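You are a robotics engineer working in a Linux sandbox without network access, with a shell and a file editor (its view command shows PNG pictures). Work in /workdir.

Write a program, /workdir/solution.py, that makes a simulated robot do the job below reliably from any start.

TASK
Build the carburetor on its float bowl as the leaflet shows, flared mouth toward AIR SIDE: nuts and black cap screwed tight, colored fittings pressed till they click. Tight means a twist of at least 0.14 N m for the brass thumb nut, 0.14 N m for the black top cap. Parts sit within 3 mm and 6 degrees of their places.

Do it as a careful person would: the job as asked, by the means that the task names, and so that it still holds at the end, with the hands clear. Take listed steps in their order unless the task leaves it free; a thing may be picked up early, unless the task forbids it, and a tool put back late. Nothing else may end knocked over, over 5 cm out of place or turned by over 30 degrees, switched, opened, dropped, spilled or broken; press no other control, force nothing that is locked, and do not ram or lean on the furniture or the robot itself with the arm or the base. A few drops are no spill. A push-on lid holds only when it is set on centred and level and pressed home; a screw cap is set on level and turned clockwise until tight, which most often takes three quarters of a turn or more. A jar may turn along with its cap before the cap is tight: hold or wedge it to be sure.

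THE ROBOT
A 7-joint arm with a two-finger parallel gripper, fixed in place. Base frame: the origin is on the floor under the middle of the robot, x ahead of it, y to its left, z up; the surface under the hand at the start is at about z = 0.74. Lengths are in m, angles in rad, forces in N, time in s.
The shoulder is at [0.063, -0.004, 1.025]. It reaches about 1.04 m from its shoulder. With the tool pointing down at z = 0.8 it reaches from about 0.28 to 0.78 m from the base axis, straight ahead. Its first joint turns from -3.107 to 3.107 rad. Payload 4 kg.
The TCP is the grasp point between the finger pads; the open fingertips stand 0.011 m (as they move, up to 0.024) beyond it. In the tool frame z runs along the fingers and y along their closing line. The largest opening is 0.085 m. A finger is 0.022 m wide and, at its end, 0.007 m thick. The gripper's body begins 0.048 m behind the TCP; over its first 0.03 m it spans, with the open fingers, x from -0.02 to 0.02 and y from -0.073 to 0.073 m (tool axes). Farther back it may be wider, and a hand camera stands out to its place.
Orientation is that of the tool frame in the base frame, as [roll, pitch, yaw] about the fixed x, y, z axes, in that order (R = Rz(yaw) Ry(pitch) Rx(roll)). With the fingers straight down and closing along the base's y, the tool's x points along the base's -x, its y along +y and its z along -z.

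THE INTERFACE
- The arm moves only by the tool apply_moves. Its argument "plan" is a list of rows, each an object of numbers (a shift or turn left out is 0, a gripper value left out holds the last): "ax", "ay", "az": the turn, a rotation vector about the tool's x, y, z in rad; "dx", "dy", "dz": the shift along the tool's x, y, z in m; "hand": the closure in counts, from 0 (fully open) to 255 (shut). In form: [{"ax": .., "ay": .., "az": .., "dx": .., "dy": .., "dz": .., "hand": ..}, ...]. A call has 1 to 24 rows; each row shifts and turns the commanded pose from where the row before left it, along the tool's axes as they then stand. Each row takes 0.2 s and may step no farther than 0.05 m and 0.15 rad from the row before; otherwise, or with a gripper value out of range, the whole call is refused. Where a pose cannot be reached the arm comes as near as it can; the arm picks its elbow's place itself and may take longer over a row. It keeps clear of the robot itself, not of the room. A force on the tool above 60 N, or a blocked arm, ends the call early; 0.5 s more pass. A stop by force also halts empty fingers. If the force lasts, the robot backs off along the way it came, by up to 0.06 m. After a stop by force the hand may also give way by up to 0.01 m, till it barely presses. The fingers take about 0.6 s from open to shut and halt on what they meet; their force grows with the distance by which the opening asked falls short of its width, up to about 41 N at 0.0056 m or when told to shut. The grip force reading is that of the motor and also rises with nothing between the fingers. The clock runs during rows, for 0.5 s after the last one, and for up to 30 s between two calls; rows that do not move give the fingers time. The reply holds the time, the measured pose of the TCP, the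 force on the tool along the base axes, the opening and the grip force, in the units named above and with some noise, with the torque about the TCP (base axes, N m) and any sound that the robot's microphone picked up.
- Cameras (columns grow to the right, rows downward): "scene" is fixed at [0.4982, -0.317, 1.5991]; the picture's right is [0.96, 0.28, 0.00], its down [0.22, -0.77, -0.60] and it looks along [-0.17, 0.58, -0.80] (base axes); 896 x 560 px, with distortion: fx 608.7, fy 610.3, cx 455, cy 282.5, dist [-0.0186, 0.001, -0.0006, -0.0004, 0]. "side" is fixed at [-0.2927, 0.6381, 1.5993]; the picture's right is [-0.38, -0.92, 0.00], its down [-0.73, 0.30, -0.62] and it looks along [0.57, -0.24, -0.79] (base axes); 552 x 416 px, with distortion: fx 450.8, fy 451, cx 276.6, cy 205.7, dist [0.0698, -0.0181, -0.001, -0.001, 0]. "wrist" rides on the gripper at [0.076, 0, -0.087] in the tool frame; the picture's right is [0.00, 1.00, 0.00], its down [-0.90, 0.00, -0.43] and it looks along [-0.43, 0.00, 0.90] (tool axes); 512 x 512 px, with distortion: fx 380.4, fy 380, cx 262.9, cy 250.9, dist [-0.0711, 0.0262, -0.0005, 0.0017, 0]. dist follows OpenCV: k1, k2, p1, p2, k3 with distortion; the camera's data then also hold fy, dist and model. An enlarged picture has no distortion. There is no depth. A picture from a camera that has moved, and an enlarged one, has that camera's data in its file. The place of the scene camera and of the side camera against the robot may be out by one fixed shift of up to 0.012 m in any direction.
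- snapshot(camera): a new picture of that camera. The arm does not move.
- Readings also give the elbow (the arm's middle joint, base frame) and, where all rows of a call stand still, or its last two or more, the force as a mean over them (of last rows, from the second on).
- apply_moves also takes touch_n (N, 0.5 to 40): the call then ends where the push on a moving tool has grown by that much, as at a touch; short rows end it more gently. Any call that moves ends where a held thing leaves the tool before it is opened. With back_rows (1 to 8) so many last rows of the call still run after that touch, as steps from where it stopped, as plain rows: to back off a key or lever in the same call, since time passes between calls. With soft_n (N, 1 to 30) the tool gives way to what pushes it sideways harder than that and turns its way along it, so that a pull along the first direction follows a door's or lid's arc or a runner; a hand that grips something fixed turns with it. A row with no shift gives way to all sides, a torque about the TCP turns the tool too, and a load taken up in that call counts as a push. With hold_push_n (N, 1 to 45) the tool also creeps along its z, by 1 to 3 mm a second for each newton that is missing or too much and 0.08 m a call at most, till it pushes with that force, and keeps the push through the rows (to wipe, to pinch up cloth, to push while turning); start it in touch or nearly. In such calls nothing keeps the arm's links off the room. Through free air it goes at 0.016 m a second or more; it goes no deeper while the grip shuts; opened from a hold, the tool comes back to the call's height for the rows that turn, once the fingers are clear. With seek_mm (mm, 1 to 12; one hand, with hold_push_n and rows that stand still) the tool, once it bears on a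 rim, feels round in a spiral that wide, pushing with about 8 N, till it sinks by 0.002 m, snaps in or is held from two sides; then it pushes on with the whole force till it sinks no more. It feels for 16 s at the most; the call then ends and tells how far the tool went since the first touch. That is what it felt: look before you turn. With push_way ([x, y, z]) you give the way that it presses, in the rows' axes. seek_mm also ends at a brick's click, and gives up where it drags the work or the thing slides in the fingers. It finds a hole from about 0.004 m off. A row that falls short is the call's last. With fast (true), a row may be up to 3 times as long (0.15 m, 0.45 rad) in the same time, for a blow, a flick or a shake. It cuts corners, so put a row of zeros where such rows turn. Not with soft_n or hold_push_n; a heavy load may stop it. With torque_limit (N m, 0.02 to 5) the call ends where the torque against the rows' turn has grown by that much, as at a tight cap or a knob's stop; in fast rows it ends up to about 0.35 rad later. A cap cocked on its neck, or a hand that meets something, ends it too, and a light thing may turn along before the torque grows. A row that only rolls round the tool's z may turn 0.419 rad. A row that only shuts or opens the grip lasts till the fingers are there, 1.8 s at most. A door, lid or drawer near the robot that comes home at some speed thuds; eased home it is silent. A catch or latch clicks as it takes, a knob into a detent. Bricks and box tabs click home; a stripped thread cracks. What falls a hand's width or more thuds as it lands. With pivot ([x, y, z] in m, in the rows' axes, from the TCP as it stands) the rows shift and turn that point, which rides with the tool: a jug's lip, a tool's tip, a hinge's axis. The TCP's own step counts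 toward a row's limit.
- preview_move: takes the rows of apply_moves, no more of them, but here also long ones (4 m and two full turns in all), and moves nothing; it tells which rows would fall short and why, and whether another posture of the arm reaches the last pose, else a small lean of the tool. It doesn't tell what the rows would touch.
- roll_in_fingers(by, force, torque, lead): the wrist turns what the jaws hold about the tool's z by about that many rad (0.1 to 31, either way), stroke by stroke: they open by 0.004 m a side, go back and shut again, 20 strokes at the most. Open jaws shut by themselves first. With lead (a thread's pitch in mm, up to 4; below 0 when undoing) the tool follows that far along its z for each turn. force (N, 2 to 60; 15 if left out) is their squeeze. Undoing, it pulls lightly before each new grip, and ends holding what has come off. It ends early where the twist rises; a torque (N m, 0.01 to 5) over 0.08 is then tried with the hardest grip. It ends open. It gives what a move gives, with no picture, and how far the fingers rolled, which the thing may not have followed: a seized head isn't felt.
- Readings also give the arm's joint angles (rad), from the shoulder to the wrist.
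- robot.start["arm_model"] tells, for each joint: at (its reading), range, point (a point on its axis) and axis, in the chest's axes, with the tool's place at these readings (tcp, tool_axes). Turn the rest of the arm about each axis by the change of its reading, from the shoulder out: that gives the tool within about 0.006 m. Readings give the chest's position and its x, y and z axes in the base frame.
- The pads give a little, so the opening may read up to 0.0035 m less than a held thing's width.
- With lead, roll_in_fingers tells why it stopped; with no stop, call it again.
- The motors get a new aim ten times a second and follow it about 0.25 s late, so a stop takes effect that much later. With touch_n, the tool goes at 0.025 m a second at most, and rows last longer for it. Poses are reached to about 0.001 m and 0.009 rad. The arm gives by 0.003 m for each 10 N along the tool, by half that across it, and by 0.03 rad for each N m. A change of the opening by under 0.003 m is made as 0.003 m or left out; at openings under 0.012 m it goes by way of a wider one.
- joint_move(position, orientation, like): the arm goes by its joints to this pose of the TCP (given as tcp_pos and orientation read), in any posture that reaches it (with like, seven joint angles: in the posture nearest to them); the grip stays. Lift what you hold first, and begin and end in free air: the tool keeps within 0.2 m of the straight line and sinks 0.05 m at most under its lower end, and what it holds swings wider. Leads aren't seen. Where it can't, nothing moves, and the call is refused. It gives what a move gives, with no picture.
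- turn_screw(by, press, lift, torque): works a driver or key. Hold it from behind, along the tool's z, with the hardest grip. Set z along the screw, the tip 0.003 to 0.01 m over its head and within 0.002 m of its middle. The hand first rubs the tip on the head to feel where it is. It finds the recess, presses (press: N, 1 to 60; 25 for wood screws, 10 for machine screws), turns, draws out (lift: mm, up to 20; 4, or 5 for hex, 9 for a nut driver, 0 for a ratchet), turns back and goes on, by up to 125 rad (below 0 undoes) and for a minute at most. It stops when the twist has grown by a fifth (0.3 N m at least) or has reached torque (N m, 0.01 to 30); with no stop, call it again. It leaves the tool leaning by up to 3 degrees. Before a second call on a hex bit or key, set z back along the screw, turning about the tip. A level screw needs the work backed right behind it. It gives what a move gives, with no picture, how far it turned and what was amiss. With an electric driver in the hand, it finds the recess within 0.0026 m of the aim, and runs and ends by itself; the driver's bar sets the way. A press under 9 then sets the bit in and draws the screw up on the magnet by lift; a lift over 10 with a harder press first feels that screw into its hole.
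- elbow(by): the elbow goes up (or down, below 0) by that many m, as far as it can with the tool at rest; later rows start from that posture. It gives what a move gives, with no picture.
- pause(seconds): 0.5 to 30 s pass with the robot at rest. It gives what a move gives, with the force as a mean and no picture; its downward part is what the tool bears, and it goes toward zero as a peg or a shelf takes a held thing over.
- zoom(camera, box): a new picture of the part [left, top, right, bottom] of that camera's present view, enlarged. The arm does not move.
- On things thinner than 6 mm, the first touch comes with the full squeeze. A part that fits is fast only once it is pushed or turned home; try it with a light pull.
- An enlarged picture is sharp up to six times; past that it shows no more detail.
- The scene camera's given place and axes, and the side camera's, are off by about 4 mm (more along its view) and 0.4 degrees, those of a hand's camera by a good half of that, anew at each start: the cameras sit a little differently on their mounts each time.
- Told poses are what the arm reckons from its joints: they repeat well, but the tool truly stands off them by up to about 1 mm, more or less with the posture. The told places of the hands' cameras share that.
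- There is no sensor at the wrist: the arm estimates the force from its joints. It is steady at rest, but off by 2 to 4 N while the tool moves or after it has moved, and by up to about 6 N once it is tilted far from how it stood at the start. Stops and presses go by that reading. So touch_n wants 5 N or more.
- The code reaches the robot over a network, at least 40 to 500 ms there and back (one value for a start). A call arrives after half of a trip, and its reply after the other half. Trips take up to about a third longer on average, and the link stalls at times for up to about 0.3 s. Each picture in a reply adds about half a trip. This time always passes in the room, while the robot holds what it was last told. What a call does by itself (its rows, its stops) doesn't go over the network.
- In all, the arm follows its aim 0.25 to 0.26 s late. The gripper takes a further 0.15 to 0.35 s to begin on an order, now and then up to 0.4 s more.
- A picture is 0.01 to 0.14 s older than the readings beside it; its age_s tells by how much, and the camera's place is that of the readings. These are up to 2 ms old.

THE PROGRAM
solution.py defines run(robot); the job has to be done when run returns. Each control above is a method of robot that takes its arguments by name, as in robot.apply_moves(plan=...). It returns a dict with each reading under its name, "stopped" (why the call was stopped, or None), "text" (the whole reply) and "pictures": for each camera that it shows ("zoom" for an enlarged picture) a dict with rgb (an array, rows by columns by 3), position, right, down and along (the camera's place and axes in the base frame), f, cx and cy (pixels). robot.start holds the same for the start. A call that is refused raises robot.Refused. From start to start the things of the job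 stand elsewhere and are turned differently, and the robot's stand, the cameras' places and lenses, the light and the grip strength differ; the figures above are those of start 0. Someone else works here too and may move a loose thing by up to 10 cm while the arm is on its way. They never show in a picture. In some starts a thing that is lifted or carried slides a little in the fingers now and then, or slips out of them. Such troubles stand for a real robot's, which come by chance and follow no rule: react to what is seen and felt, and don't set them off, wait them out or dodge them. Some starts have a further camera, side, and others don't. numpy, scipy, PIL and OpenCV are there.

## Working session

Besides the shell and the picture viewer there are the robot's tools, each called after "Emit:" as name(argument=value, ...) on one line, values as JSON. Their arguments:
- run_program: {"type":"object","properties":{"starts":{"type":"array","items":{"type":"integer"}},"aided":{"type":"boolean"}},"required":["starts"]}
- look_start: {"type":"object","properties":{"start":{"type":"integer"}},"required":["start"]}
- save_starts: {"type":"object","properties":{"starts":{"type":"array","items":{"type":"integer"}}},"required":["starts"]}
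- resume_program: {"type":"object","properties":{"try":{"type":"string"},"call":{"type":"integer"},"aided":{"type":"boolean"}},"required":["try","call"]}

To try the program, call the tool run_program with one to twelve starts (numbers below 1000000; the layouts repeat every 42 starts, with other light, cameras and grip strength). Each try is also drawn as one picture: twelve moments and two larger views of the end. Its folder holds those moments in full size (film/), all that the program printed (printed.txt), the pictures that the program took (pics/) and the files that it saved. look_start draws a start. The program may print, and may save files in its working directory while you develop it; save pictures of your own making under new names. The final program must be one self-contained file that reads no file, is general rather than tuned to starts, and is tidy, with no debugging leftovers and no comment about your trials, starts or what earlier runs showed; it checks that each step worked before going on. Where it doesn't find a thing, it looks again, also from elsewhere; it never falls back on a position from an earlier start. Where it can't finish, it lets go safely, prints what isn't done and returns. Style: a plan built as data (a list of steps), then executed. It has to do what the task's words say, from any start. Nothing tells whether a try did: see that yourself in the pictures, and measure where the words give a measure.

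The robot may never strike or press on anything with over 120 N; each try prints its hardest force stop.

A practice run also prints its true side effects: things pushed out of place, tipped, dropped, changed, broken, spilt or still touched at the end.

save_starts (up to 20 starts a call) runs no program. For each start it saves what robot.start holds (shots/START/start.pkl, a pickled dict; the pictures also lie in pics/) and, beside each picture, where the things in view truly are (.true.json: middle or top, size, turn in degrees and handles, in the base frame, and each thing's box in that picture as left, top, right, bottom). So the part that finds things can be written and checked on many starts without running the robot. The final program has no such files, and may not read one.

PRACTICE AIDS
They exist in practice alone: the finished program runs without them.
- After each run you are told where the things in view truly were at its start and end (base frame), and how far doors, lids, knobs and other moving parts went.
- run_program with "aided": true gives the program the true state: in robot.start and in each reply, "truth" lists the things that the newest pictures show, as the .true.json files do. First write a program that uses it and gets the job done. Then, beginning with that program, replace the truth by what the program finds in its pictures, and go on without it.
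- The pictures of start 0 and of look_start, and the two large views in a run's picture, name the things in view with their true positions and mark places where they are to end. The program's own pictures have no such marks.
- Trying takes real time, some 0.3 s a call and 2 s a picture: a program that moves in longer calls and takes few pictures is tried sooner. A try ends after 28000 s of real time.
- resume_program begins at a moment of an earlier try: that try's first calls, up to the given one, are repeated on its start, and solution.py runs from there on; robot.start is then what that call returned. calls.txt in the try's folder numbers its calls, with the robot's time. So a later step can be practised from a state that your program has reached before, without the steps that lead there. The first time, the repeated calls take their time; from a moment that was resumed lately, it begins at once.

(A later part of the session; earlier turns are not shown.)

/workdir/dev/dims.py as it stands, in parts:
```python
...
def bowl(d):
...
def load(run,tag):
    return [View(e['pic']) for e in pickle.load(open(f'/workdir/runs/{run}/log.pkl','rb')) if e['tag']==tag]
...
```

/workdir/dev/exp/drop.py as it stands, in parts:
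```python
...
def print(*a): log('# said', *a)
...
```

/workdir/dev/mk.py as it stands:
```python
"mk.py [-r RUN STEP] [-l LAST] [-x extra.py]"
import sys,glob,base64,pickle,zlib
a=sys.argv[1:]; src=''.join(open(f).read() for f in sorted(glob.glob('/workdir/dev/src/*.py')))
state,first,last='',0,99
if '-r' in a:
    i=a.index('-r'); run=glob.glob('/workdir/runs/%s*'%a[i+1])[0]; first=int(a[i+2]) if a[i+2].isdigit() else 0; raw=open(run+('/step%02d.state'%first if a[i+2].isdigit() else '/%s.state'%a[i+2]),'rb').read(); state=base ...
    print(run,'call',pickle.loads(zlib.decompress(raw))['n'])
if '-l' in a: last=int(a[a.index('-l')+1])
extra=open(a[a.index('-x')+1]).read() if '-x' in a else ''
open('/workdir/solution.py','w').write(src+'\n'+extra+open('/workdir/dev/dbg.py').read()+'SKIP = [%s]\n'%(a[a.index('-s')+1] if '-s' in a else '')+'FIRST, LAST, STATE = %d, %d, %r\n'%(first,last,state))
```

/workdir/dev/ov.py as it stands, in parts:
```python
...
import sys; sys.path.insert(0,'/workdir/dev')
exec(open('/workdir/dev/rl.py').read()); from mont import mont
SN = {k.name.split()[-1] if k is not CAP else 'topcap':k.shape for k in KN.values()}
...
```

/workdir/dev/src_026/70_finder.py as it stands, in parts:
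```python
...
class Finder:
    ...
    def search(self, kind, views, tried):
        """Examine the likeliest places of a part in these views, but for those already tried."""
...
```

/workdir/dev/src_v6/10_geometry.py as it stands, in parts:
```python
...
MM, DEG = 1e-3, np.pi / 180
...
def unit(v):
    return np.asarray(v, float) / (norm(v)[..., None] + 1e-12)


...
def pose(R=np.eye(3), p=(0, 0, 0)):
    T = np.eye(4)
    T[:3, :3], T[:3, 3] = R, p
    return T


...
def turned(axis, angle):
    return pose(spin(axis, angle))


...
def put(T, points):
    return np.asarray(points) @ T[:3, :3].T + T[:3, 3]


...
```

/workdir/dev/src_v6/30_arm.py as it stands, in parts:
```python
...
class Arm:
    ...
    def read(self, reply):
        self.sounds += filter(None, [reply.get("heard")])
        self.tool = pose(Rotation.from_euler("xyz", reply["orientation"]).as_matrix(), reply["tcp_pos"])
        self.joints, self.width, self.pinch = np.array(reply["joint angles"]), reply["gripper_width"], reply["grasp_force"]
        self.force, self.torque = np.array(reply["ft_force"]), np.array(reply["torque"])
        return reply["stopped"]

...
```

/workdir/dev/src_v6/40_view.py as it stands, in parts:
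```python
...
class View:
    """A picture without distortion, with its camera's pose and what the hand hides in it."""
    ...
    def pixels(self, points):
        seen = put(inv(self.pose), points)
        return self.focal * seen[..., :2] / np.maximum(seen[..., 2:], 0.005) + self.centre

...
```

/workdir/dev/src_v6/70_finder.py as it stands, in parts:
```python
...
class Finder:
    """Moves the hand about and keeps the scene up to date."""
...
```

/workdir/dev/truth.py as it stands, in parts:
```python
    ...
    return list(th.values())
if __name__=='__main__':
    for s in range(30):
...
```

View /workdir/dev/a.png

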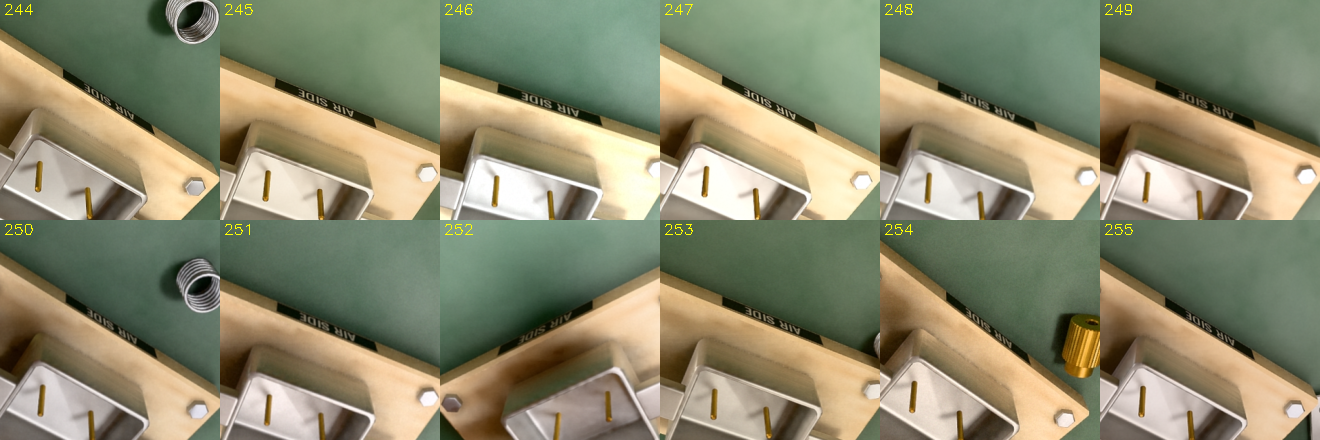

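View /workdir/dev/b.png

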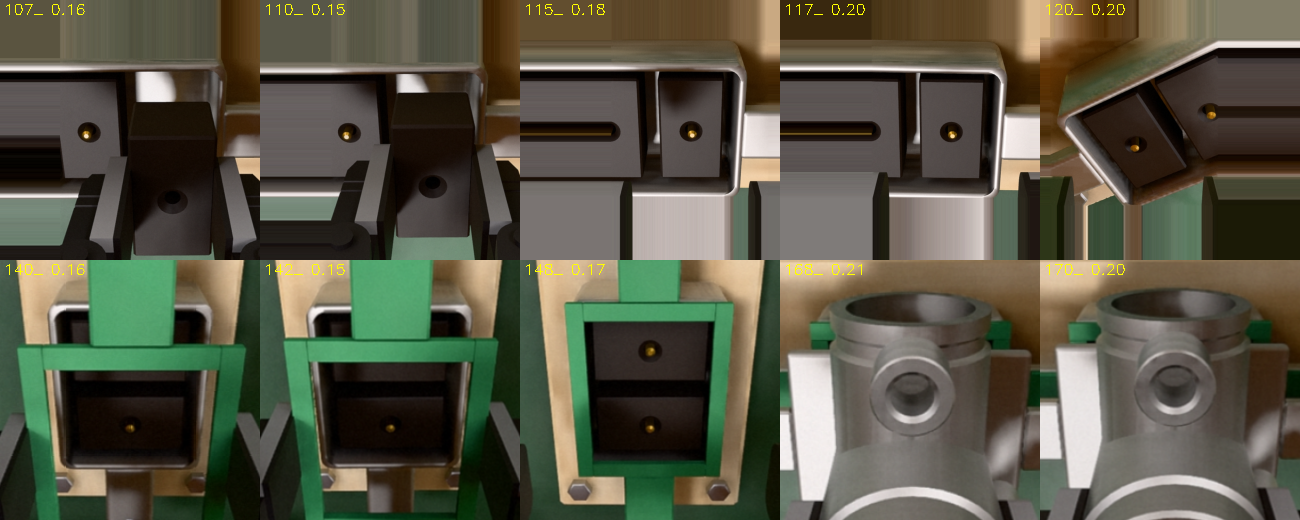

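View /workdir/dev/c.png

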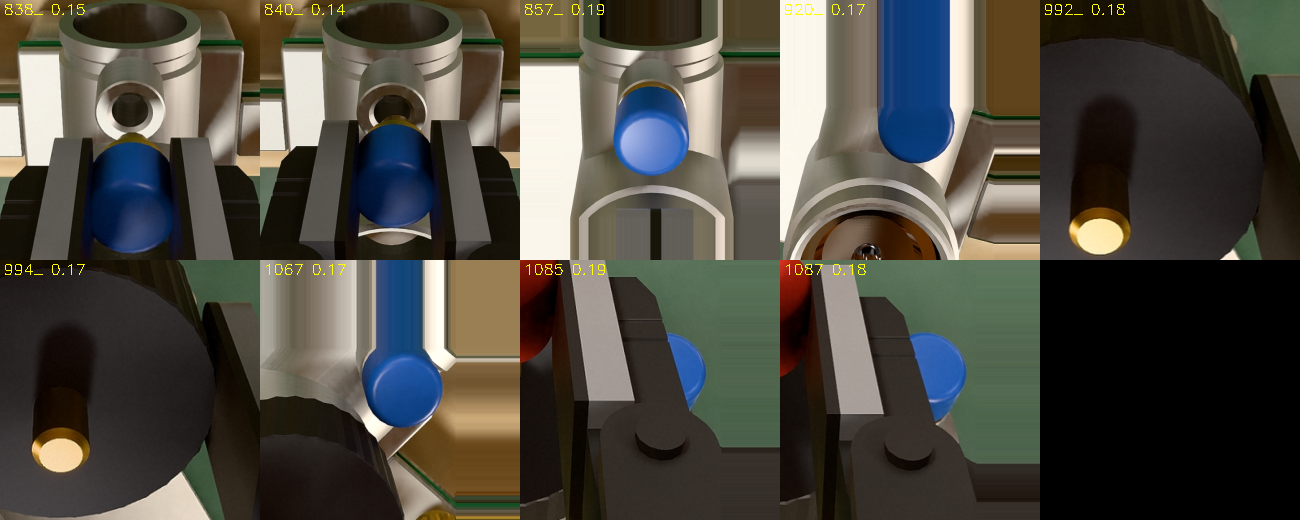

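```bash
cd /workdir && for f in runs/*/log.txt; do s=$(echo $f | sed 's/.*start\([0-9]*\).*/\1/'); l=$(grep -m1 "# shades" $f); [ -n "$l" ] && echo "$(echo $f | cut -c6-8) $s L$((s%42)) $l"; done | sed 's/# shades//' | python3 -c "
import sys,re
rows=[]
for l in sys.stdin:
    a,b=map(float,re.findall(r'-?\d+\.\d+(?:e-?\d+)?',l.split('[')[1])[:2]); rows.append((abs(a-b),l.split('[')[0],round(a,2),round(b,2)))
rows.sort(); print(len(rows))
for r in rows[:14]: print(r[1:])
print('layout 22:',[r[1:] for r in rows if 'L22' in r[1]])
"; ls runs/070_start232 | head -4; ls runs/070_start232/pics 2>/dev/null | wc -l; grep -m3 "^thing float bowl\|^thing rack\|^error" runs/070_start232/log.txt; ls shots | tr '\n' ' '
```

```text
163
('050 148 L22  ', -0.53, -0.55)
('070 232 L22  ', -0.53, -0.5)
('052 158 L32  ', -0.3, -0.44)
('031 64 L22  ', -0.44, -0.63)
('030 22 L22  ', -0.48, -0.68)
('026 3 L3  ', -0.3, -0.5)
('070 242 L32  ', -0.3, -0.54)
('024 3 L3  ', -0.3, -0.54)
('052 157 L31  ', -0.3, -0.54)
('041 45 L3  ', -0.3, -0.57)
('040 45 L3  ', -0.3, -0.57)
('070 240 L30  ', -0.3, -0.57)
('070 237 L27  ', -0.3, -0.57)
('070 241 L31  ', -0.3, -0.58)
layout 22: [('050 148 L22  ', -0.53, -0.55), ('070 232 L22  ', -0.53, -0.5), ('031 64 L22  ', -0.44, -0.63), ('030 22 L22  ', -0.48, -0.68), ('040 64 L22  ', -0.44, -0.82)]
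calls.txt
film.png
fits.pkl
line1065.state
0
error [-0.1  0.2  3.9  3.1 -2.2  2.6] table 0.7393 clutter 593
thing float bowl 0.80 [-0. -0. 37.] up 1.0 0
thing rack 0.79 [-254.4   -0.4   14.9] up 1.0 -0
0 1 10 11 12 13 14 15 16 17 18 19 2 20 21 22 23 24 25 26 27 28 29 3 30 31 32 33 34 35 36 37 38 39 4 40 41 5 6 7 72 73 74 75 76 77 78 79 8 9 
```

Emit:
look_start(start=232)

```text
time: 0.0
tcp_pos: [0.2377, 0.3937, 1.0736]
orientation: [-3.141, 0.0, 3.141]
ft_force: [0.0, 0.0, 0.0]
torque: [0.0, 0.0, 0.0]
gripper_width: 0.0851
grasp_force: 0.0
joint angles: [1.117, 0.291, -0.037, 1.422, 0.01, 1.428, 1.988]
elbow: [0.118, 0.106, 1.428]
chest position: [0.0, 0.0001, 1.0249]
chest axes: [[1.0, 0.0, 0.0], [0.0, 1.0, 0.0], [0.0, 0.0, 1.0]]
pictures: runs/072_start232/pics/000_scene.png, runs/072_start232/pics/000_wrist.png, runs/072_start232/pics/000_side.png
```

```bash
cd /workdir && python3 - <<'E'
import json,numpy as np,cv2,glob
tiles=[]
for f in ['runs/072_start232/pics/000_scene.png','runs/072_start232/pics/000_side.png','shots/22/pics/000_scene.png']:
    if not glob.glob(f): continue
    j=json.load(open(f[:-4]+'.json')); im=cv2.imread(f); d=np.array([.541,.378,.76])-j['position']; w=d@j['along']
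    px,py=j['f']*(d@j['right'])/w+j['cx'],j['f']*(d@j['down'])/w+j['cy']; r=int(j['f']*.15/w)
    tiles.append(cv2.resize(cv2.getRectSubPix(im,(2*r,2*r),(px,py)),(440,440),interpolation=cv2.INTER_CUBIC))
cv2.imwrite('dev/a.png',np.hstack(tiles))
E
for r in 030_start22 031_start64 040_start64 050_start148; do ls runs/$r/pics 2>/dev/null | wc -l; grep -h "truth carb" runs/$r/log.txt | head -1; done; ls -d runs/*start106 runs/*start190 2>/dev/null
```

```text
0
0
# truth carburetor body [ 0.4 -1.6] z [55, 133] tilt 0 yaw 0.3
0
# truth carburetor body [ 0.4 -1.7] z [55, 133] tilt 0 yaw 0.3
0
# truth carburetor body [-1.  -2.1] z [55, 133] tilt 0 yaw -0.4
runs/057_start190
```

View /workdir/dev/a.png

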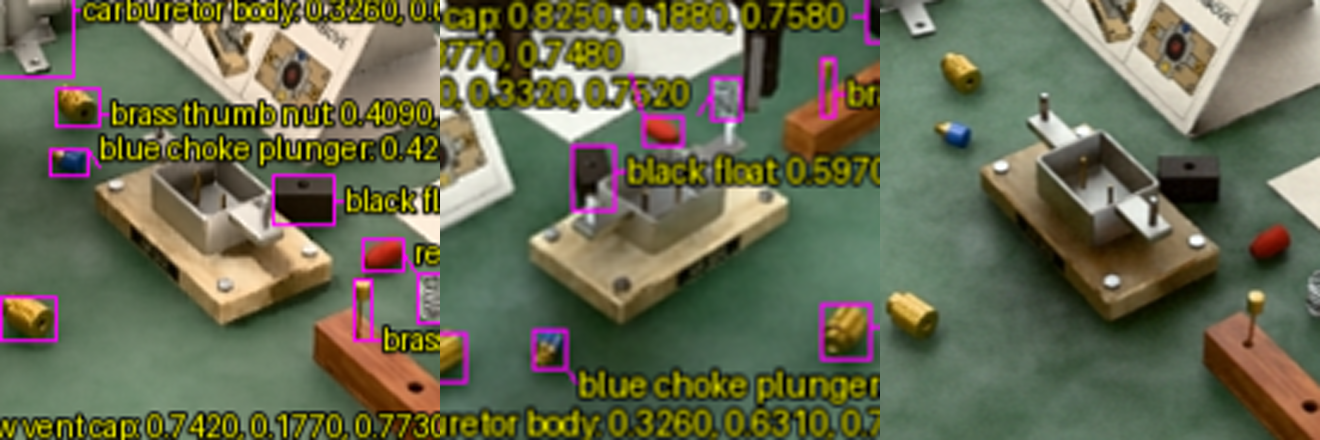

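```bash
cd /workdir && python3 - <<'E'
import glob,re,pickle,zlib,numpy as np
by={}
for f in sorted(glob.glob('runs/*/log.txt')):
    t=open(f).read(); m=re.search(r'# shades \[(.*?)\]',t)
    if not m: continue
    a=[float(x) for x in re.findall(r'-?\d+\.\d+(?:e-?\d+)?',m[1])]; s=int(re.search(r'start(\d+)',f)[1])
    st=glob.glob(f[:-7]+'step0*.state')
    if not st: continue
    B=[p for k,p,*_ in pickle.loads(zlib.decompress(open(st[0],'rb').read()))['things'] if k=='float bowl'][0]
    near=B[:2,1]@B[:2,3]>0
    by.setdefault(s%42,[]).append(('' if near else 'FAR%d'%s,min(a),max(a)))
for k,v in sorted(by.items()):
    print(k,len(v),'label %.2f..%.2f'%(min(x[1] for x in v),max(x[1] for x in v)),'other %.2f..%.2f'%(min(x[2] for x in v),max(x[2] for x in v)),' '.join(x[0] for x in v).strip())
E
grep -h -m1 "^== 0" runs/070_start23[2-4]/log.txt; grep -n "def bowl_shape" -A14 dev/src/20_shapes.py; grep -n "RACK_HOLES" dev/src/20_shapes.py
```

```text
0 4 label -1.41..-0.82 other -0.30..-0.05 
1 5 label -1.02..-0.77 other 0.01..0.05 
2 5 label -0.66..-0.36 other -0.07..0.00 
3 8 label -0.69..-0.50 other -0.30..-0.30 
4 9 label -0.81..-0.48 other -0.07..0.00 
5 7 label -0.84..-0.50 other -0.04..0.10 
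6 4 label -1.11..-0.72 other -0.11..0.01 
7 6 label -0.84..-0.40 other -0.13..-0.02 
8 4 label -1.05..-0.53 other -0.05..0.06 
9 8 label -0.75..-0.51 other -0.04..0.03 
10 5 label -0.86..-0.51 other -0.15..-0.02 
11 5 label -0.57..-0.40 other -0.04..0.01 
12 6 label -0.86..-0.56 other -0.13..-0.07 
13 6 label -0.79..-0.57 other -0.01..0.01 
14 4 label -0.57..-0.47 other -0.06..-0.00 
15 4 label -1.02..-0.61 other -0.06..0.03 
16 3 label -0.77..-0.68 other -0.09..-0.07 
17 7 label -0.90..-0.51 other -0.07..-0.00 
18 3 label -0.79..-0.70 other -0.04..-0.03 
19 7 label -1.32..-0.88 other -0.03..-0.02 
20 3 label -0.86..-0.82 other -0.05..-0.04 
21 2 label -0.94..-0.85 other 0.08..0.09 
22 5 label -0.82..-0.53 other -0.53..-0.44 FAR232
23 4 label -0.61..-0.53 other -0.04..0.02 
24 3 label -0.53..-0.46 other -0.00..0.11 
25 2 label -0.89..-0.74 other -0.05..-0.03 
26 2 label -0.84..-0.77 other -0.11..-0.07 
27 2 label -0.61..-0.57 other -0.30..-0.30 
28 3 label -0.83..-0.46 other -0.09..-0.08 
29 3 label -0.58..-0.45 other -0.02..-0.01 
30 1 label -0.57..-0.57 other -0.30..-0.30 
31 2 label -0.58..-0.54 other -0.30..-0.30 
32 2 label -0.54..-0.44 other -0.30..-0.30 
33 3 label -0.56..-0.47 other -0.06..-0.02 
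36 2 label -1.27..-0.76 other -0.06..-0.05 
37 4 label -0.81..-0.55 other -0.06..-0.03 
40 3 label -0.86..-0.62 other -0.30..-0.30 
41 3 label -0.57..-0.55 other -0.01..0.01 
== 0 first float on its pin call 42 cpu 70 wall 491
== 0 first float on its pin call 37 cpu 83 wall 514
== 0 first float on its pin call 37 cpu 86 wall 518
10:def bowl_shape():
11-    s = Shape().block("wood", (-80, -45, 0), (80, 45, 18)).frame(80, 45, 18)
12-    s.line((-30, -45.1, 3.4), (30, -45.1, 3.4)).line((-30, -45.1, 3.4), (-30, -45.1, 18)).line((30, -45.1, 3.4), (30, -45.1, 18))
13-    for k, stud, pin in zip((-1, 1), STUDS, PINS):
14-        s.block("steel", (-34, k * 25.6, 18), (34, k * 27.4, 51.5)).block("steel", (k * 32.6, -27, 18), (k * 34.6, 27, 51.5))
15-        s.block("steel", (k * 34, -9.1, 45), (k * 72.5, 9.1, 51.2))
16-        s.line((k * 35, -9.1, 51.2), (k * 72.5, -9.1, 51.2), (k * 72.5, 9.1, 51.2), (k * 35, 9.1, 51.2))
17-        s.line((-30, k * 27.4, 51.5), (30, k * 27.4, 51.5)).line((-30, k * 25.6, 51.5), (30, k * 25.6, 51.5))
18-        s.line((k * 32.6, -23, 51.5), (k * 32.6, 23, 51.5))
19-        s.lathe("steel", (2.95, 52), (2.95, 72.5), (2, 74), at=(stud, 0)).ring((stud, 0, 74), 2)
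20-        s.lathe("steel", (1.5, 24), (1.5, 50), at=(pin, 0))
21-        for side in (-1, 1):
22-            s.line(*[np.array((k * 68, side * 34, 24)) + 5.6 * level((30 + 60 * n) * DEG) for n in range(7)])
23-    return s.block("steel", (-33, -26, 18), (33, 26, 23))
24-
7:RACK_HOLES, RACK_TOP, CRADLE_TOP = (-90, -30, 30, 90), 30, 14
28:    for x in RACK_HOLES:
```

```bash
cd /workdir && cat > dev/x_label.py <<'E'
import pickle as _p
_vo, _cal = Finder.views_of, Finder.calibrate
def views_of(self, *a):
    self.kept = _vo(self, *a); return self.kept
def calibrate(self, bowl):
    _cal(self, bowl)
    _p.dump((bowl.pose, [dict(rgb=v.rgb, focal=v.focal, centre=v.centre, pose=v.pose, size=v.size, blind=v.blind, tone=v.tone) for v in self.kept]), open('label.pkl', 'wb'))
    raise SystemError
Finder.views_of, Finder.calibrate = views_of, calibrate
E
python3 dev/mk.py -x dev/x_label.py
```

```text
(no output)
```

Emit:
run_program(starts=[232,148,64,2,11,7,24,158,237], aided=true)

```text
start 232: the program ran to its end; ended at 110 s after 44 calls; force stops 0; side effects: none; picture: runs/073_start232/film.png
truly, at the start (base frame, m): black float middle [0.298, 0.521, 0.752], turned -152.0 degrees; black float middle [0.597, 0.427, 0.752], turned -78.0 degrees; green bowl gasket middle [0.177, 0.502, 0.755], turned -45.0 degrees; carburetor body middle [0.326, 0.631, 0.779], turned -58.0 degrees; throttle slide middle [0.932, 0.1, 0.769], turned 104.0 degrees; brass jet needle middle [0.659, 0.262, 0.778], turned -45.0 degrees; slide spring middle [0.7, 0.332, 0.752], turned 149.0 degrees; brass thumb nut middle [0.442, 0.264, 0.751], turned 150.0 degrees; brass thumb nut middle [0.409, 0.516, 0.751], turned 135.0 degrees; black top cap middle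 [0.825, 0.188, 0.758], turned -170.0 degrees; red cable boot middle [0.658, 0.377, 0.748], turned -133.0 degrees; blue choke plunger middle [0.42, 0.449, 0.748], turned -96.0 degrees; yellow vent cap middle [0.742, 0.177, 0.773], turned -45.0 degrees; white fuel inlet middle [0.785, 0.134, 0.779], turned -45.0 degrees
truly, at the end (base frame, m): black float middle [0.298, 0.521, 0.752], turned -152.0 degrees; black float middle [0.597, 0.427, 0.752], turned -78.0 degrees; green bowl gasket middle [0.177, 0.502, 0.755], turned -45.0 degrees; carburetor body middle [0.326, 0.631, 0.779], turned -58.0 degrees; throttle slide middle [0.932, 0.1, 0.769], turned 104.0 degrees; brass jet needle middle [0.659, 0.262, 0.778], turned -45.0 degrees; slide spring middle [0.7, 0.332, 0.752], turned 149.0 degrees; brass thumb nut middle [0.442, 0.264, 0.751], turned 150.0 degrees; brass thumb nut middle [0.409, 0.516, 0.751], turned 135.0 degrees; black top cap middle [0.825, 0.188, 0.758], turned -170.0 degrees; red cable boot middle [0.658, 0.377, 0.748], turned -133.0 degrees; blue choke plunger middle [0.42, 0.449, 0.748], turned -96.0 degrees; yellow vent cap middle [0.742, 0.177, 0.773], turned -45.0 degrees; white fuel inlet middle [0.785, 0.134, 0.779], turned -45.0 degrees; carburetor leaflet middle [0.513, 0.701, 0.873], turned -47.0 degrees; tip-up leaflet middle [0.867, 0.365, 0.873], turned 135.0 degrees

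start 148: the program ran to its end; ended at 104 s after 41 calls; force stops 0; side effects: none; picture: runs/073_start148/film.png
truly, at the start (base frame, m): black float middle [0.297, 0.521, 0.752], turned -152.0 degrees; black float middle [0.597, 0.427, 0.752], turned -78.0 degrees; green bowl gasket middle [0.177, 0.502, 0.755], turned -45.0 degrees; carburetor body middle [0.326, 0.631, 0.779], turned -58.0 degrees; throttle slide middle [0.932, 0.101, 0.769], turned 104.0 degrees; brass jet needle middle [0.659, 0.262, 0.778], turned -45.0 degrees; slide spring middle [0.699, 0.332, 0.752], turned 149.0 degrees; brass thumb nut middle [0.442, 0.264, 0.751], turned 150.0 degrees; brass thumb nut middle [0.409, 0.516, 0.751], turned 135.0 degrees; black top cap middle [0.825, 0.188, 0.758], turned -170.0 degrees; red cable boot middle [0.658, 0.377, 0.748], turned -133.0 degrees; blue choke plunger middle [0.42, 0.449, 0.748], turned -96.0 degrees; yellow vent cap middle [0.742, 0.177, 0.773], turned -45.0 degrees; white fuel inlet middle [0.785, 0.135, 0.779], turned -45.0 degrees
truly, at the end (base frame, m): black float middle [0.297, 0.521, 0.752], turned -152.0 degrees; black float middle [0.597, 0.427, 0.752], turned -78.0 degrees; green bowl gasket middle [0.177, 0.502, 0.755], turned -45.0 degrees; carburetor body middle [0.326, 0.631, 0.779], turned -58.0 degrees; throttle slide middle [0.932, 0.101, 0.769], turned 104.0 degrees; brass jet needle middle [0.659, 0.262, 0.778], turned -45.0 degrees; slide spring middle [0.699, 0.332, 0.752], turned 149.0 degrees; brass thumb nut middle [0.442, 0.264, 0.751], turned 150.0 degrees; brass thumb nut middle [0.409, 0.516, 0.751], turned 135.0 degrees; black top cap middle [0.825, 0.188, 0.758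], turned -170.0 degrees; red cable boot middle [0.658, 0.377, 0.748], turned -133.0 degrees; blue choke plunger middle [0.42, 0.449, 0.748], turned -96.0 degrees; yellow vent cap middle [0.742, 0.177, 0.773], turned -45.0 degrees; white fuel inlet middle [0.785, 0.135, 0.779], turned -45.0 degrees; carburetor leaflet middle [0.513, 0.701, 0.873], turned -47.0 degrees; tip-up leaflet middle [0.867, 0.365, 0.873], turned 135.0 degrees

start 64: the program ran to its end; ended at 110 s after 37 calls; force stops 0; side effects: none; picture: runs/073_start64/film.png
truly, at the start (base frame, m): black float middle [0.297, 0.521, 0.752], turned -152.0 degrees; black float middle [0.597, 0.427, 0.752], turned -78.0 degrees; green bowl gasket middle [0.177, 0.502, 0.755], turned -45.0 degrees; carburetor body middle [0.326, 0.631, 0.779], turned -58.0 degrees; throttle slide middle [0.932, 0.101, 0.769], turned 104.0 degrees; brass jet needle middle [0.659, 0.262, 0.778], turned -45.0 degrees; slide spring middle [0.699, 0.332, 0.752], turned 149.0 degrees; brass thumb nut middle [0.442, 0.264, 0.751], turned 150.0 degrees; brass thumb nut middle [0.409, 0.516, 0.751], turned 135.0 degrees; black top cap middle [0.825, 0.188, 0.758], turned -170.0 degrees; red cable boot middle [0.658, 0.377, 0.748], turned -133.0 degrees; blue choke plunger middle [0.42, 0.449, 0.748], turned -96.0 degrees; yellow vent cap middle [0.742, 0.177, 0.773], turned -45.0 degrees; white fuel inlet middle [0.785, 0.135, 0.779], turned -45.0 degrees
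truly, at the end (base frame, m): black float middle [0.297, 0.521, 0.752], turned -152.0 degrees; black float middle [0.597, 0.427, 0.752], turned -78.0 degrees; green bowl gasket middle [0.177, 0.502, 0.755], turned -45.0 degrees; carburetor body middle [0.326, 0.631, 0.779], turned -58.0 degrees; throttle slide middle [0.932, 0.101, 0.769], turned 104.0 degrees; brass jet needle middle [0.659, 0.262, 0.778], turned -45.0 degrees; slide spring middle [0.699, 0.332, 0.752], turned 149.0 degrees; brass thumb nut middle [0.442, 0.264, 0.751], turned 150.0 degrees; brass thumb nut middle [0.409, 0.516, 0.751], turned 135.0 degrees; black top cap middle [0.825, 0.188, 0.758], turned -170.0 degrees; red cable boot middle [0.658, 0.377, 0.748], turned -133.0 degrees; blue choke plunger middle [0.42, 0.449, 0.748], turned -96.0 degrees; yellow vent cap middle [0.742, 0.177, 0.773], turned -45.0 degrees; white fuel inlet middle [0.785, 0.135, 0.779], turned -45.0 degrees; tip-up leaflet middle [0.867, 0.365, 0.873], turned 135.0 degrees; carburetor leaflet middle [0.513, 0.701, 0.873], turned -47.0 degrees

start 2: the program ran to its end; ended at 122 s after 41 calls; force stops 0; side effects: none; picture: runs/073_start2/film.png
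truly, at the start (base frame, m): black float middle [0.255, 0.58, 0.752], turned -64.0 degrees; black float middle [-0.049, 0.537, 0.752], turned 90.0 degrees; green bowl gasket middle [0.034, 0.576, 0.755], turned -40.0 degrees; carburetor body middle [0.343, 0.276, 0.779], turned -169.0 degrees; throttle slide middle [0.637, 0.314, 0.769], turned -27.0 degrees; brass jet needle middle [0.517, 0.333, 0.778], turned -45.0 degrees; slide spring middle [0.765, 0.163, 0.752], turned -107.0 degrees; brass thumb nut middle [0.316, 0.434, 0.751], turned 79.0 degrees; brass thumb nut middle [0.329, 0.566, 0.751], turned -121.0 degrees; black top cap middle [0.499, 0.127, 0.758], turned -31.0 degrees; red cable boot middle [0.479, 0.576, 0.748], turned -150.0 degrees; blue choke plunger middle [0.484, 0.247, 0.748], turned -11.0 degrees; yellow vent cap middle [0.601, 0.247, 0.773], turned -45.0 degrees; white fuel inlet middle [0.643, 0.205, 0.779], turned -45.0 degrees
truly, at the end (base frame, m): black float middle [0.255, 0.58, 0.752], turned -64.0 degrees; black float middle [-0.049, 0.537, 0.752], turned 90.0 degrees; green bowl gasket middle [0.034, 0.576, 0.755], turned -40.0 degrees; carburetor body middle [0.343, 0.276, 0.779], turned -169.0 degrees; throttle slide middle [0.637, 0.314, 0.769], turned -27.0 degrees; brass jet needle middle [0.517, 0.333, 0.778], turned -45.0 degrees; slide spring middle [0.765, 0.163, 0.752], turned -107.0 degrees; brass thumb nut middle [0.316, 0.434, 0.751], turned 79.0 degrees; brass thumb nut middle [0.329, 0.566, 0.751], turned -121.0 degrees; black top cap middle [0.499, 0.127, 0.758], turned -31.0 degrees; red cable boot middle [0.479, 0.576, 0.748], turned -150.0 degrees; blue choke plunger middle [0.484, 0.247, 0.748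], turned -11.0 degrees; yellow vent cap middle [0.601, 0.247, 0.773], turned -45.0 degrees; white fuel inlet middle [0.643, 0.205, 0.779], turned -45.0 degrees; tip-up leaflet middle [0.726, 0.436, 0.873], turned 135.0 degrees; carburetor leaflet middle [0.342, 0.796, 0.873], turned -41.0 degrees

start 11: the program ran to its end; ended at 106 s after 41 calls; force stops 0; side effects: none; picture: runs/073_start11/film.png
truly, at the start (base frame, m): black float middle [0.179, 0.424, 0.752], turned 55.0 degrees; black float middle [0.074, 0.729, 0.752], turned -152.0 degrees; green bowl gasket middle [0.106, 0.573, 0.755], turned -45.0 degrees; carburetor body middle [0.288, 0.481, 0.779], turned 34.0 degrees; throttle slide middle [0.426, 0.266, 0.769], turned -12.0 degrees; brass jet needle middle [0.588, 0.333, 0.778], turned -45.0 degrees; slide spring middle [0.36, 0.218, 0.752], turned -155.0 degrees; brass thumb nut middle [0.238, 0.613, 0.751], turned 31.0 degrees; brass thumb nut middle [0.205, 0.719, 0.751], turned -1.0 degrees; black top cap middle [0.474, 0.137, 0.758], turned -41.0 degrees; red cable boot middle [0.373, 0.401, 0.748], turned 10.0 degrees; blue choke plunger middle [0.777, 0.249, 0.748], turned -23.0 degrees; yellow vent cap middle [0.672, 0.247, 0.773], turned -45.0 degrees; white fuel inlet middle [0.714, 0.205, 0.779], turned -45.0 degrees
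truly, at the end (base frame, m): black float middle [0.179, 0.424, 0.752], turned 55.0 degrees; black float middle [0.074, 0.729, 0.752], turned -152.0 degrees; green bowl gasket middle [0.106, 0.573, 0.755], turned -45.0 degrees; carburetor body middle [0.288, 0.481, 0.779], turned 34.0 degrees; throttle slide middle [0.426, 0.266, 0.769], turned -12.0 degrees; brass jet needle middle [0.588, 0.333, 0.778], turned -45.0 degrees; slide spring middle [0.36, 0.218, 0.752], turned -155.0 degrees; brass thumb nut middle [0.238, 0.613, 0.751], turned 31.0 degrees; brass thumb nut middle [0.205, 0.719, 0.751], turned -1.0 degrees; black top cap middle [0.474, 0.137, 0.758], turned -41.0 degrees; red cable boot middle [0.373, 0.401, 0.748], turned 10.0 degrees; blue choke plunger middle [0.777, 0.249, 0.748], turned -23.0 degrees; yellow vent cap middle [0.672, 0.247, 0.773], turned -45.0 degrees; white fuel inlet middle [0.714, 0.205, 0.779], turned -45.0 degrees; tip-up leaflet middle [0.796, 0.436, 0.873], turned 135.0 degrees; carburetor leaflet middle [0.465, 0.816, 0.873], turned -44.0 degrees

start 7: the program ran to its end; ended at 111 s after 44 calls; force stops 0; side effects: none; picture: runs/073_start7/film.png
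truly, at the start (base frame, m): black float middle [0.184, 0.317, 0.752], turned 160.0 degrees; black float middle [0.194, 0.705, 0.752], turned -73.0 degrees; green bowl gasket middle [0.072, 0.536, 0.755], turned -40.0 degrees; carburetor body middle [0.271, 0.549, 0.779], turned -113.0 degrees; throttle slide middle [0.746, 0.226, 0.769], turned -58.0 degrees; brass jet needle middle [0.553, 0.298, 0.778], turned -45.0 degrees; slide spring middle [0.27, 0.26, 0.752], turned -165.0 degrees; brass thumb nut middle [0.274, 0.742, 0.751], turned 37.0 degrees; brass thumb nut middle [0.086, 0.424, 0.751], turned -147.0 degrees; black top cap middle [0.337, 0.301, 0.758], turned -102.0 degrees; red cable boot middle [0.675, 0.209, 0.748], turned 140.0 degrees; blue choke plunger middle [0.455, 0.099, 0.748], turned -144.0 degrees; yellow vent cap middle [0.636, 0.212, 0.773], turned -45.0 degrees; white fuel inlet middle [0.679, 0.17, 0.779], turned -45.0 degrees
truly, at the end (base frame, m): black float middle [0.184, 0.317, 0.752], turned 160.0 degrees; black float middle [0.194, 0.705, 0.752], turned -73.0 degrees; green bowl gasket middle [0.072, 0.536, 0.755], turned -40.0 degrees; carburetor body middle [0.271, 0.549, 0.779], turned -113.0 degrees; throttle slide middle [0.746, 0.226, 0.769], turned -58.0 degrees; brass jet needle middle [0.553, 0.298, 0.778], turned -45.0 degrees; slide spring middle [0.27, 0.26, 0.752], turned -165.0 degrees; brass thumb nut middle [0.274, 0.742, 0.751], turned 37.0 degrees; brass thumb nut middle [0.086, 0.424, 0.751], turned -147.0 degrees; black top cap middle [0.337, 0.301, 0.758], turned -102.0 degrees; red cable boot middle [0.675, 0.209, 0.748], turned 140.0 degrees; blue choke plunger middle [0.455, 0.099, 0.748],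 turned -144.0 degrees; yellow vent cap middle [0.636, 0.212, 0.773], turned -45.0 degrees; white fuel inlet middle [0.679, 0.17, 0.779], turned -45.0 degrees; carburetor leaflet middle [0.481, 0.748, 0.873], turned -45.0 degrees; tip-up leaflet middle [0.761, 0.401, 0.873], turned 135.0 degrees

start 24: the program ran to its end; ended at 111 s after 37 calls; force stops 0; side effects: none; picture: runs/073_start24/film.png
truly, at the start (base frame, m): black float middle [0.623, -0.099, 0.752], turned -6.0 degrees; black float middle [0.384, 0.191, 0.752], turned 119.0 degrees; green bowl gasket middle [0.383, 0.336, 0.755], turned -89.0 degrees; carburetor body middle [0.439, 0.044, 0.779], turned -99.0 degrees; throttle slide middle [0.623, -0.291, 0.769], turned -157.0 degrees; brass jet needle middle [0.551, -0.181, 0.778], turned -90.0 degrees; slide spring middle [0.484, -0.136, 0.752], turned 46.0 degrees; brass thumb nut middle [0.346, 0.076, 0.751], turned -52.0 degrees; brass thumb nut middle [0.507, 0.285, 0.751], turned -13.0 degrees; black top cap middle [0.374, -0.125, 0.758], turned -178.0 degrees; red cable boot middle [0.361, -0.186, 0.748], turned -45.0 degrees; blue choke plunger middle [0.373, -0.311, 0.748], turned -69.0 degrees; yellow vent cap middle [0.55, -0.3, 0.773], turned -90.0 degrees; white fuel inlet middle [0.55, -0.36, 0.779], turned -90.0 degrees
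truly, at the end (base frame, m): black float middle [0.623, -0.099, 0.752], turned -6.0 degrees; black float middle [0.384, 0.191, 0.752], turned 119.0 degrees; green bowl gasket middle [0.383, 0.336, 0.755], turned -89.0 degrees; carburetor body middle [0.439, 0.044, 0.779], turned -99.0 degrees; throttle slide middle [0.623, -0.291, 0.769], turned -157.0 degrees; brass jet needle middle [0.551, -0.181, 0.778], turned -90.0 degrees; slide spring middle [0.484, -0.136, 0.752], turned 46.0 degrees; brass thumb nut middle [0.346, 0.076, 0.751], turned -52.0 degrees; brass thumb nut middle [0.507, 0.285, 0.751], turned -13.0 degrees; black top cap middle [0.374, -0.125, 0.758], turned -178.0 degrees; red cable boot middle [0.361, -0.186, 0.748], turned -45.0 degrees; blue choke plunger middle [0.373, -0.311, 0.748], turned -69.0 degrees; yellow vent cap middle [0.55, -0.3, 0.773], turned -90.0 degrees; white fuel inlet middle [0.55, -0.36, 0.779], turned -90.0 degrees; tip-up leaflet middle [0.771, -0.255, 0.873], turned 90.0 degrees; carburetor leaflet middle [0.769, 0.251, 0.873], turned -90.0 degrees

start 158: the program ran to its end; ended at 127 s after 42 calls; force stops 0; side effects: none; picture: runs/073_start158/film.png
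truly, at the start (base frame, m): black float middle [0.372, 0.413, 0.752], turned 130.0 degrees; black float middle [0.501, 0.25, 0.752], turned 116.0 degrees; green bowl gasket middle [0.144, 0.604, 0.755], turned -49.0 degrees; carburetor body middle [0.358, 0.595, 0.779], turned -1.0 degrees; throttle slide middle [0.56, 0.225, 0.769], turned 151.0 degrees; brass jet needle middle [0.623, 0.368, 0.778], turned -45.0 degrees; slide spring middle [0.401, 0.379, 0.752], turned 97.0 degrees; brass thumb nut middle [0.217, 0.698, 0.751], turned 124.0 degrees; brass thumb nut middle [0.13, 0.762, 0.751], turned -91.0 degrees; black top cap middle [0.653, 0.094, 0.758], turned -19.0 degrees; red cable boot middle [0.259, 0.374, 0.748], turned -57.0 degrees; blue choke plunger middle [0.507, 0.335, 0.748], turned -117.0 degrees; yellow vent cap middle [0.707, 0.283, 0.773], turned -45.0 degrees; white fuel inlet middle [0.749, 0.241, 0.779], turned -45.0 degrees
truly, at the end (base frame, m): black float middle [0.372, 0.413, 0.752], turned 130.0 degrees; black float middle [0.501, 0.25, 0.752], turned 116.0 degrees; green bowl gasket middle [0.144, 0.604, 0.755], turned -49.0 degrees; carburetor body middle [0.358, 0.595, 0.779], turned -1.0 degrees; throttle slide middle [0.56, 0.225, 0.769], turned 151.0 degrees; brass jet needle middle [0.623, 0.368, 0.778], turned -45.0 degrees; slide spring middle [0.401, 0.379, 0.752], turned 97.0 degrees; brass thumb nut middle [0.217, 0.698, 0.751], turned 124.0 degrees; brass thumb nut middle [0.13, 0.762, 0.751], turned -91.0 degrees; black top cap middle [0.653, 0.094, 0.758], turned -19.0 degrees; red cable boot middle [0.259, 0.374, 0.748], turned -57.0 degrees; blue choke plunger middle [0.507, 0.335, 0.748], turned -117.0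 degrees; yellow vent cap middle [0.707, 0.283, 0.773], turned -45.0 degrees; white fuel inlet middle [0.749, 0.241, 0.779], turned -45.0 degrees; carburetor leaflet middle [0.508, 0.793, 0.873], turned -44.0 degrees; tip-up leaflet middle [0.832, 0.471, 0.873], turned 135.0 degrees

start 237: the program ran to its end; ended at 112 s after 40 calls; force stops 0; side effects: none; picture: runs/073_start237/film.png
truly, at the start (base frame, m): black float middle [0.238, 0.491, 0.752], turned -132.0 degrees; black float middle [0.353, 0.746, 0.752], turned -162.0 degrees; green bowl gasket middle [0.14, 0.612, 0.755], turned -48.0 degrees; carburetor body middle [0.341, 0.603, 0.779], turned -45.0 degrees; throttle slide middle [0.513, 0.226, 0.769], turned 83.0 degrees; brass jet needle middle [0.623, 0.368, 0.778], turned -45.0 degrees; slide spring middle [0.599, 0.485, 0.752], turned -84.0 degrees; brass thumb nut middle [0.447, 0.624, 0.751], turned 12.0 degrees; brass thumb nut middle [0.255, 0.556, 0.751], turned -171.0 degrees; black top cap middle [0.713, 0.158, 0.758], turned 123.0 degrees; red cable boot middle [0.389, 0.387, 0.748], turned -136.0 degrees; blue choke plunger middle [0.564, 0.261, 0.748], turned -71.0 degrees; yellow vent cap middle [0.707, 0.283, 0.773], turned -45.0 degrees; white fuel inlet middle [0.749, 0.241, 0.779], turned -45.0 degrees
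truly, at the end (base frame, m): black float middle [0.238, 0.491, 0.752], turned -132.0 degrees; black float middle [0.353, 0.746, 0.752], turned -162.0 degrees; green bowl gasket middle [0.14, 0.612, 0.755], turned -48.0 degrees; carburetor body middle [0.341, 0.603, 0.779], turned -45.0 degrees; throttle slide middle [0.513, 0.226, 0.769], turned 83.0 degrees; brass jet needle middle [0.623, 0.368, 0.778], turned -45.0 degrees; slide spring middle [0.599, 0.485, 0.752], turned -84.0 degrees; brass thumb nut middle [0.447, 0.624, 0.751], turned 12.0 degrees; brass thumb nut middle [0.255, 0.556, 0.751], turned -171.0 degrees; black top cap middle [0.713, 0.158, 0.758], turned 123.0 degrees; red cable boot middle [0.389, 0.387, 0.748], turned -136.0 degrees; blue choke plunger middle [0.564, 0.261, 0.748], turned -71.0 degrees; yellow vent cap middle [0.707, 0.283, 0.773], turned -45.0 degrees; white fuel inlet middle [0.749, 0.241, 0.779], turned -45.0 degrees; carburetor leaflet middle [0.507, 0.813, 0.873], turned -42.0 degrees; tip-up leaflet middle [0.832, 0.471, 0.873], turned 135.0 degrees
```

```bash
cd /workdir && ls runs/073*/label.pkl && cat > dev/lab.py <<'E'
exec(open('/workdir/dev/rl.py').read())
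def cases():
    for f in sorted(glob.glob('/workdir/runs/073*/label.pkl')):
        B, vs = pickle.load(open(f,'rb')); views=[]
        for d in vs:
            v=View.__new__(View); vars(v).update(d); views.append(v)
        if B[:2,1]@B[:2,3]<0: B=B@turned(Z,np.pi)
        yield f.split('start')[1].split('/')[0], B, views
if __name__=='__main__':
    rows=[]
    for name,B,views in cases():
        halves=[]
        for T in (B,B@turned(Z,np.pi)):
            xs,zs=np.arange(-80,80,.5),np.arange(18,0,-.5)
            P=put(T,np.stack(np.broadcast_arrays(xs[None],-45.,zs[:,None]),-1)*MM)
            face=[-unit(v.pose[:3,3]-P.mean((0,1)))@T[:3,1] for v in views]; strips=[]
            for k in np.argsort(face)[::-1][:2]:
                v=views[k]; im=cv2.remap(v.rgb,v.pixels(P).astype(np.float32),None,cv2.INTER_LINEAR)[:,:,::-1].copy()
                if face[k]<0.08: im[:]=0
                cv2.putText(im,'%s %.2f'%(name,face[k]),(2,13),0,.4,(0,255,255),1); strips.append(im)
            halves+=strips
        rows.append(np.pad(np.hstack(halves),((0,6),(0,0),(0,0))))
    cv2.imwrite('/workdir/dev/a.png',np.vstack(rows))
E
python3 dev/lab.py
```

```text
runs/073_start11/label.pkl
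runs/073_start148/label.pkl
runs/073_start158/label.pkl
runs/073_start2/label.pkl
runs/073_start232/label.pkl
runs/073_start237/label.pkl
runs/073_start24/label.pkl
runs/073_start64/label.pkl
runs/073_start7/label.pkl
```

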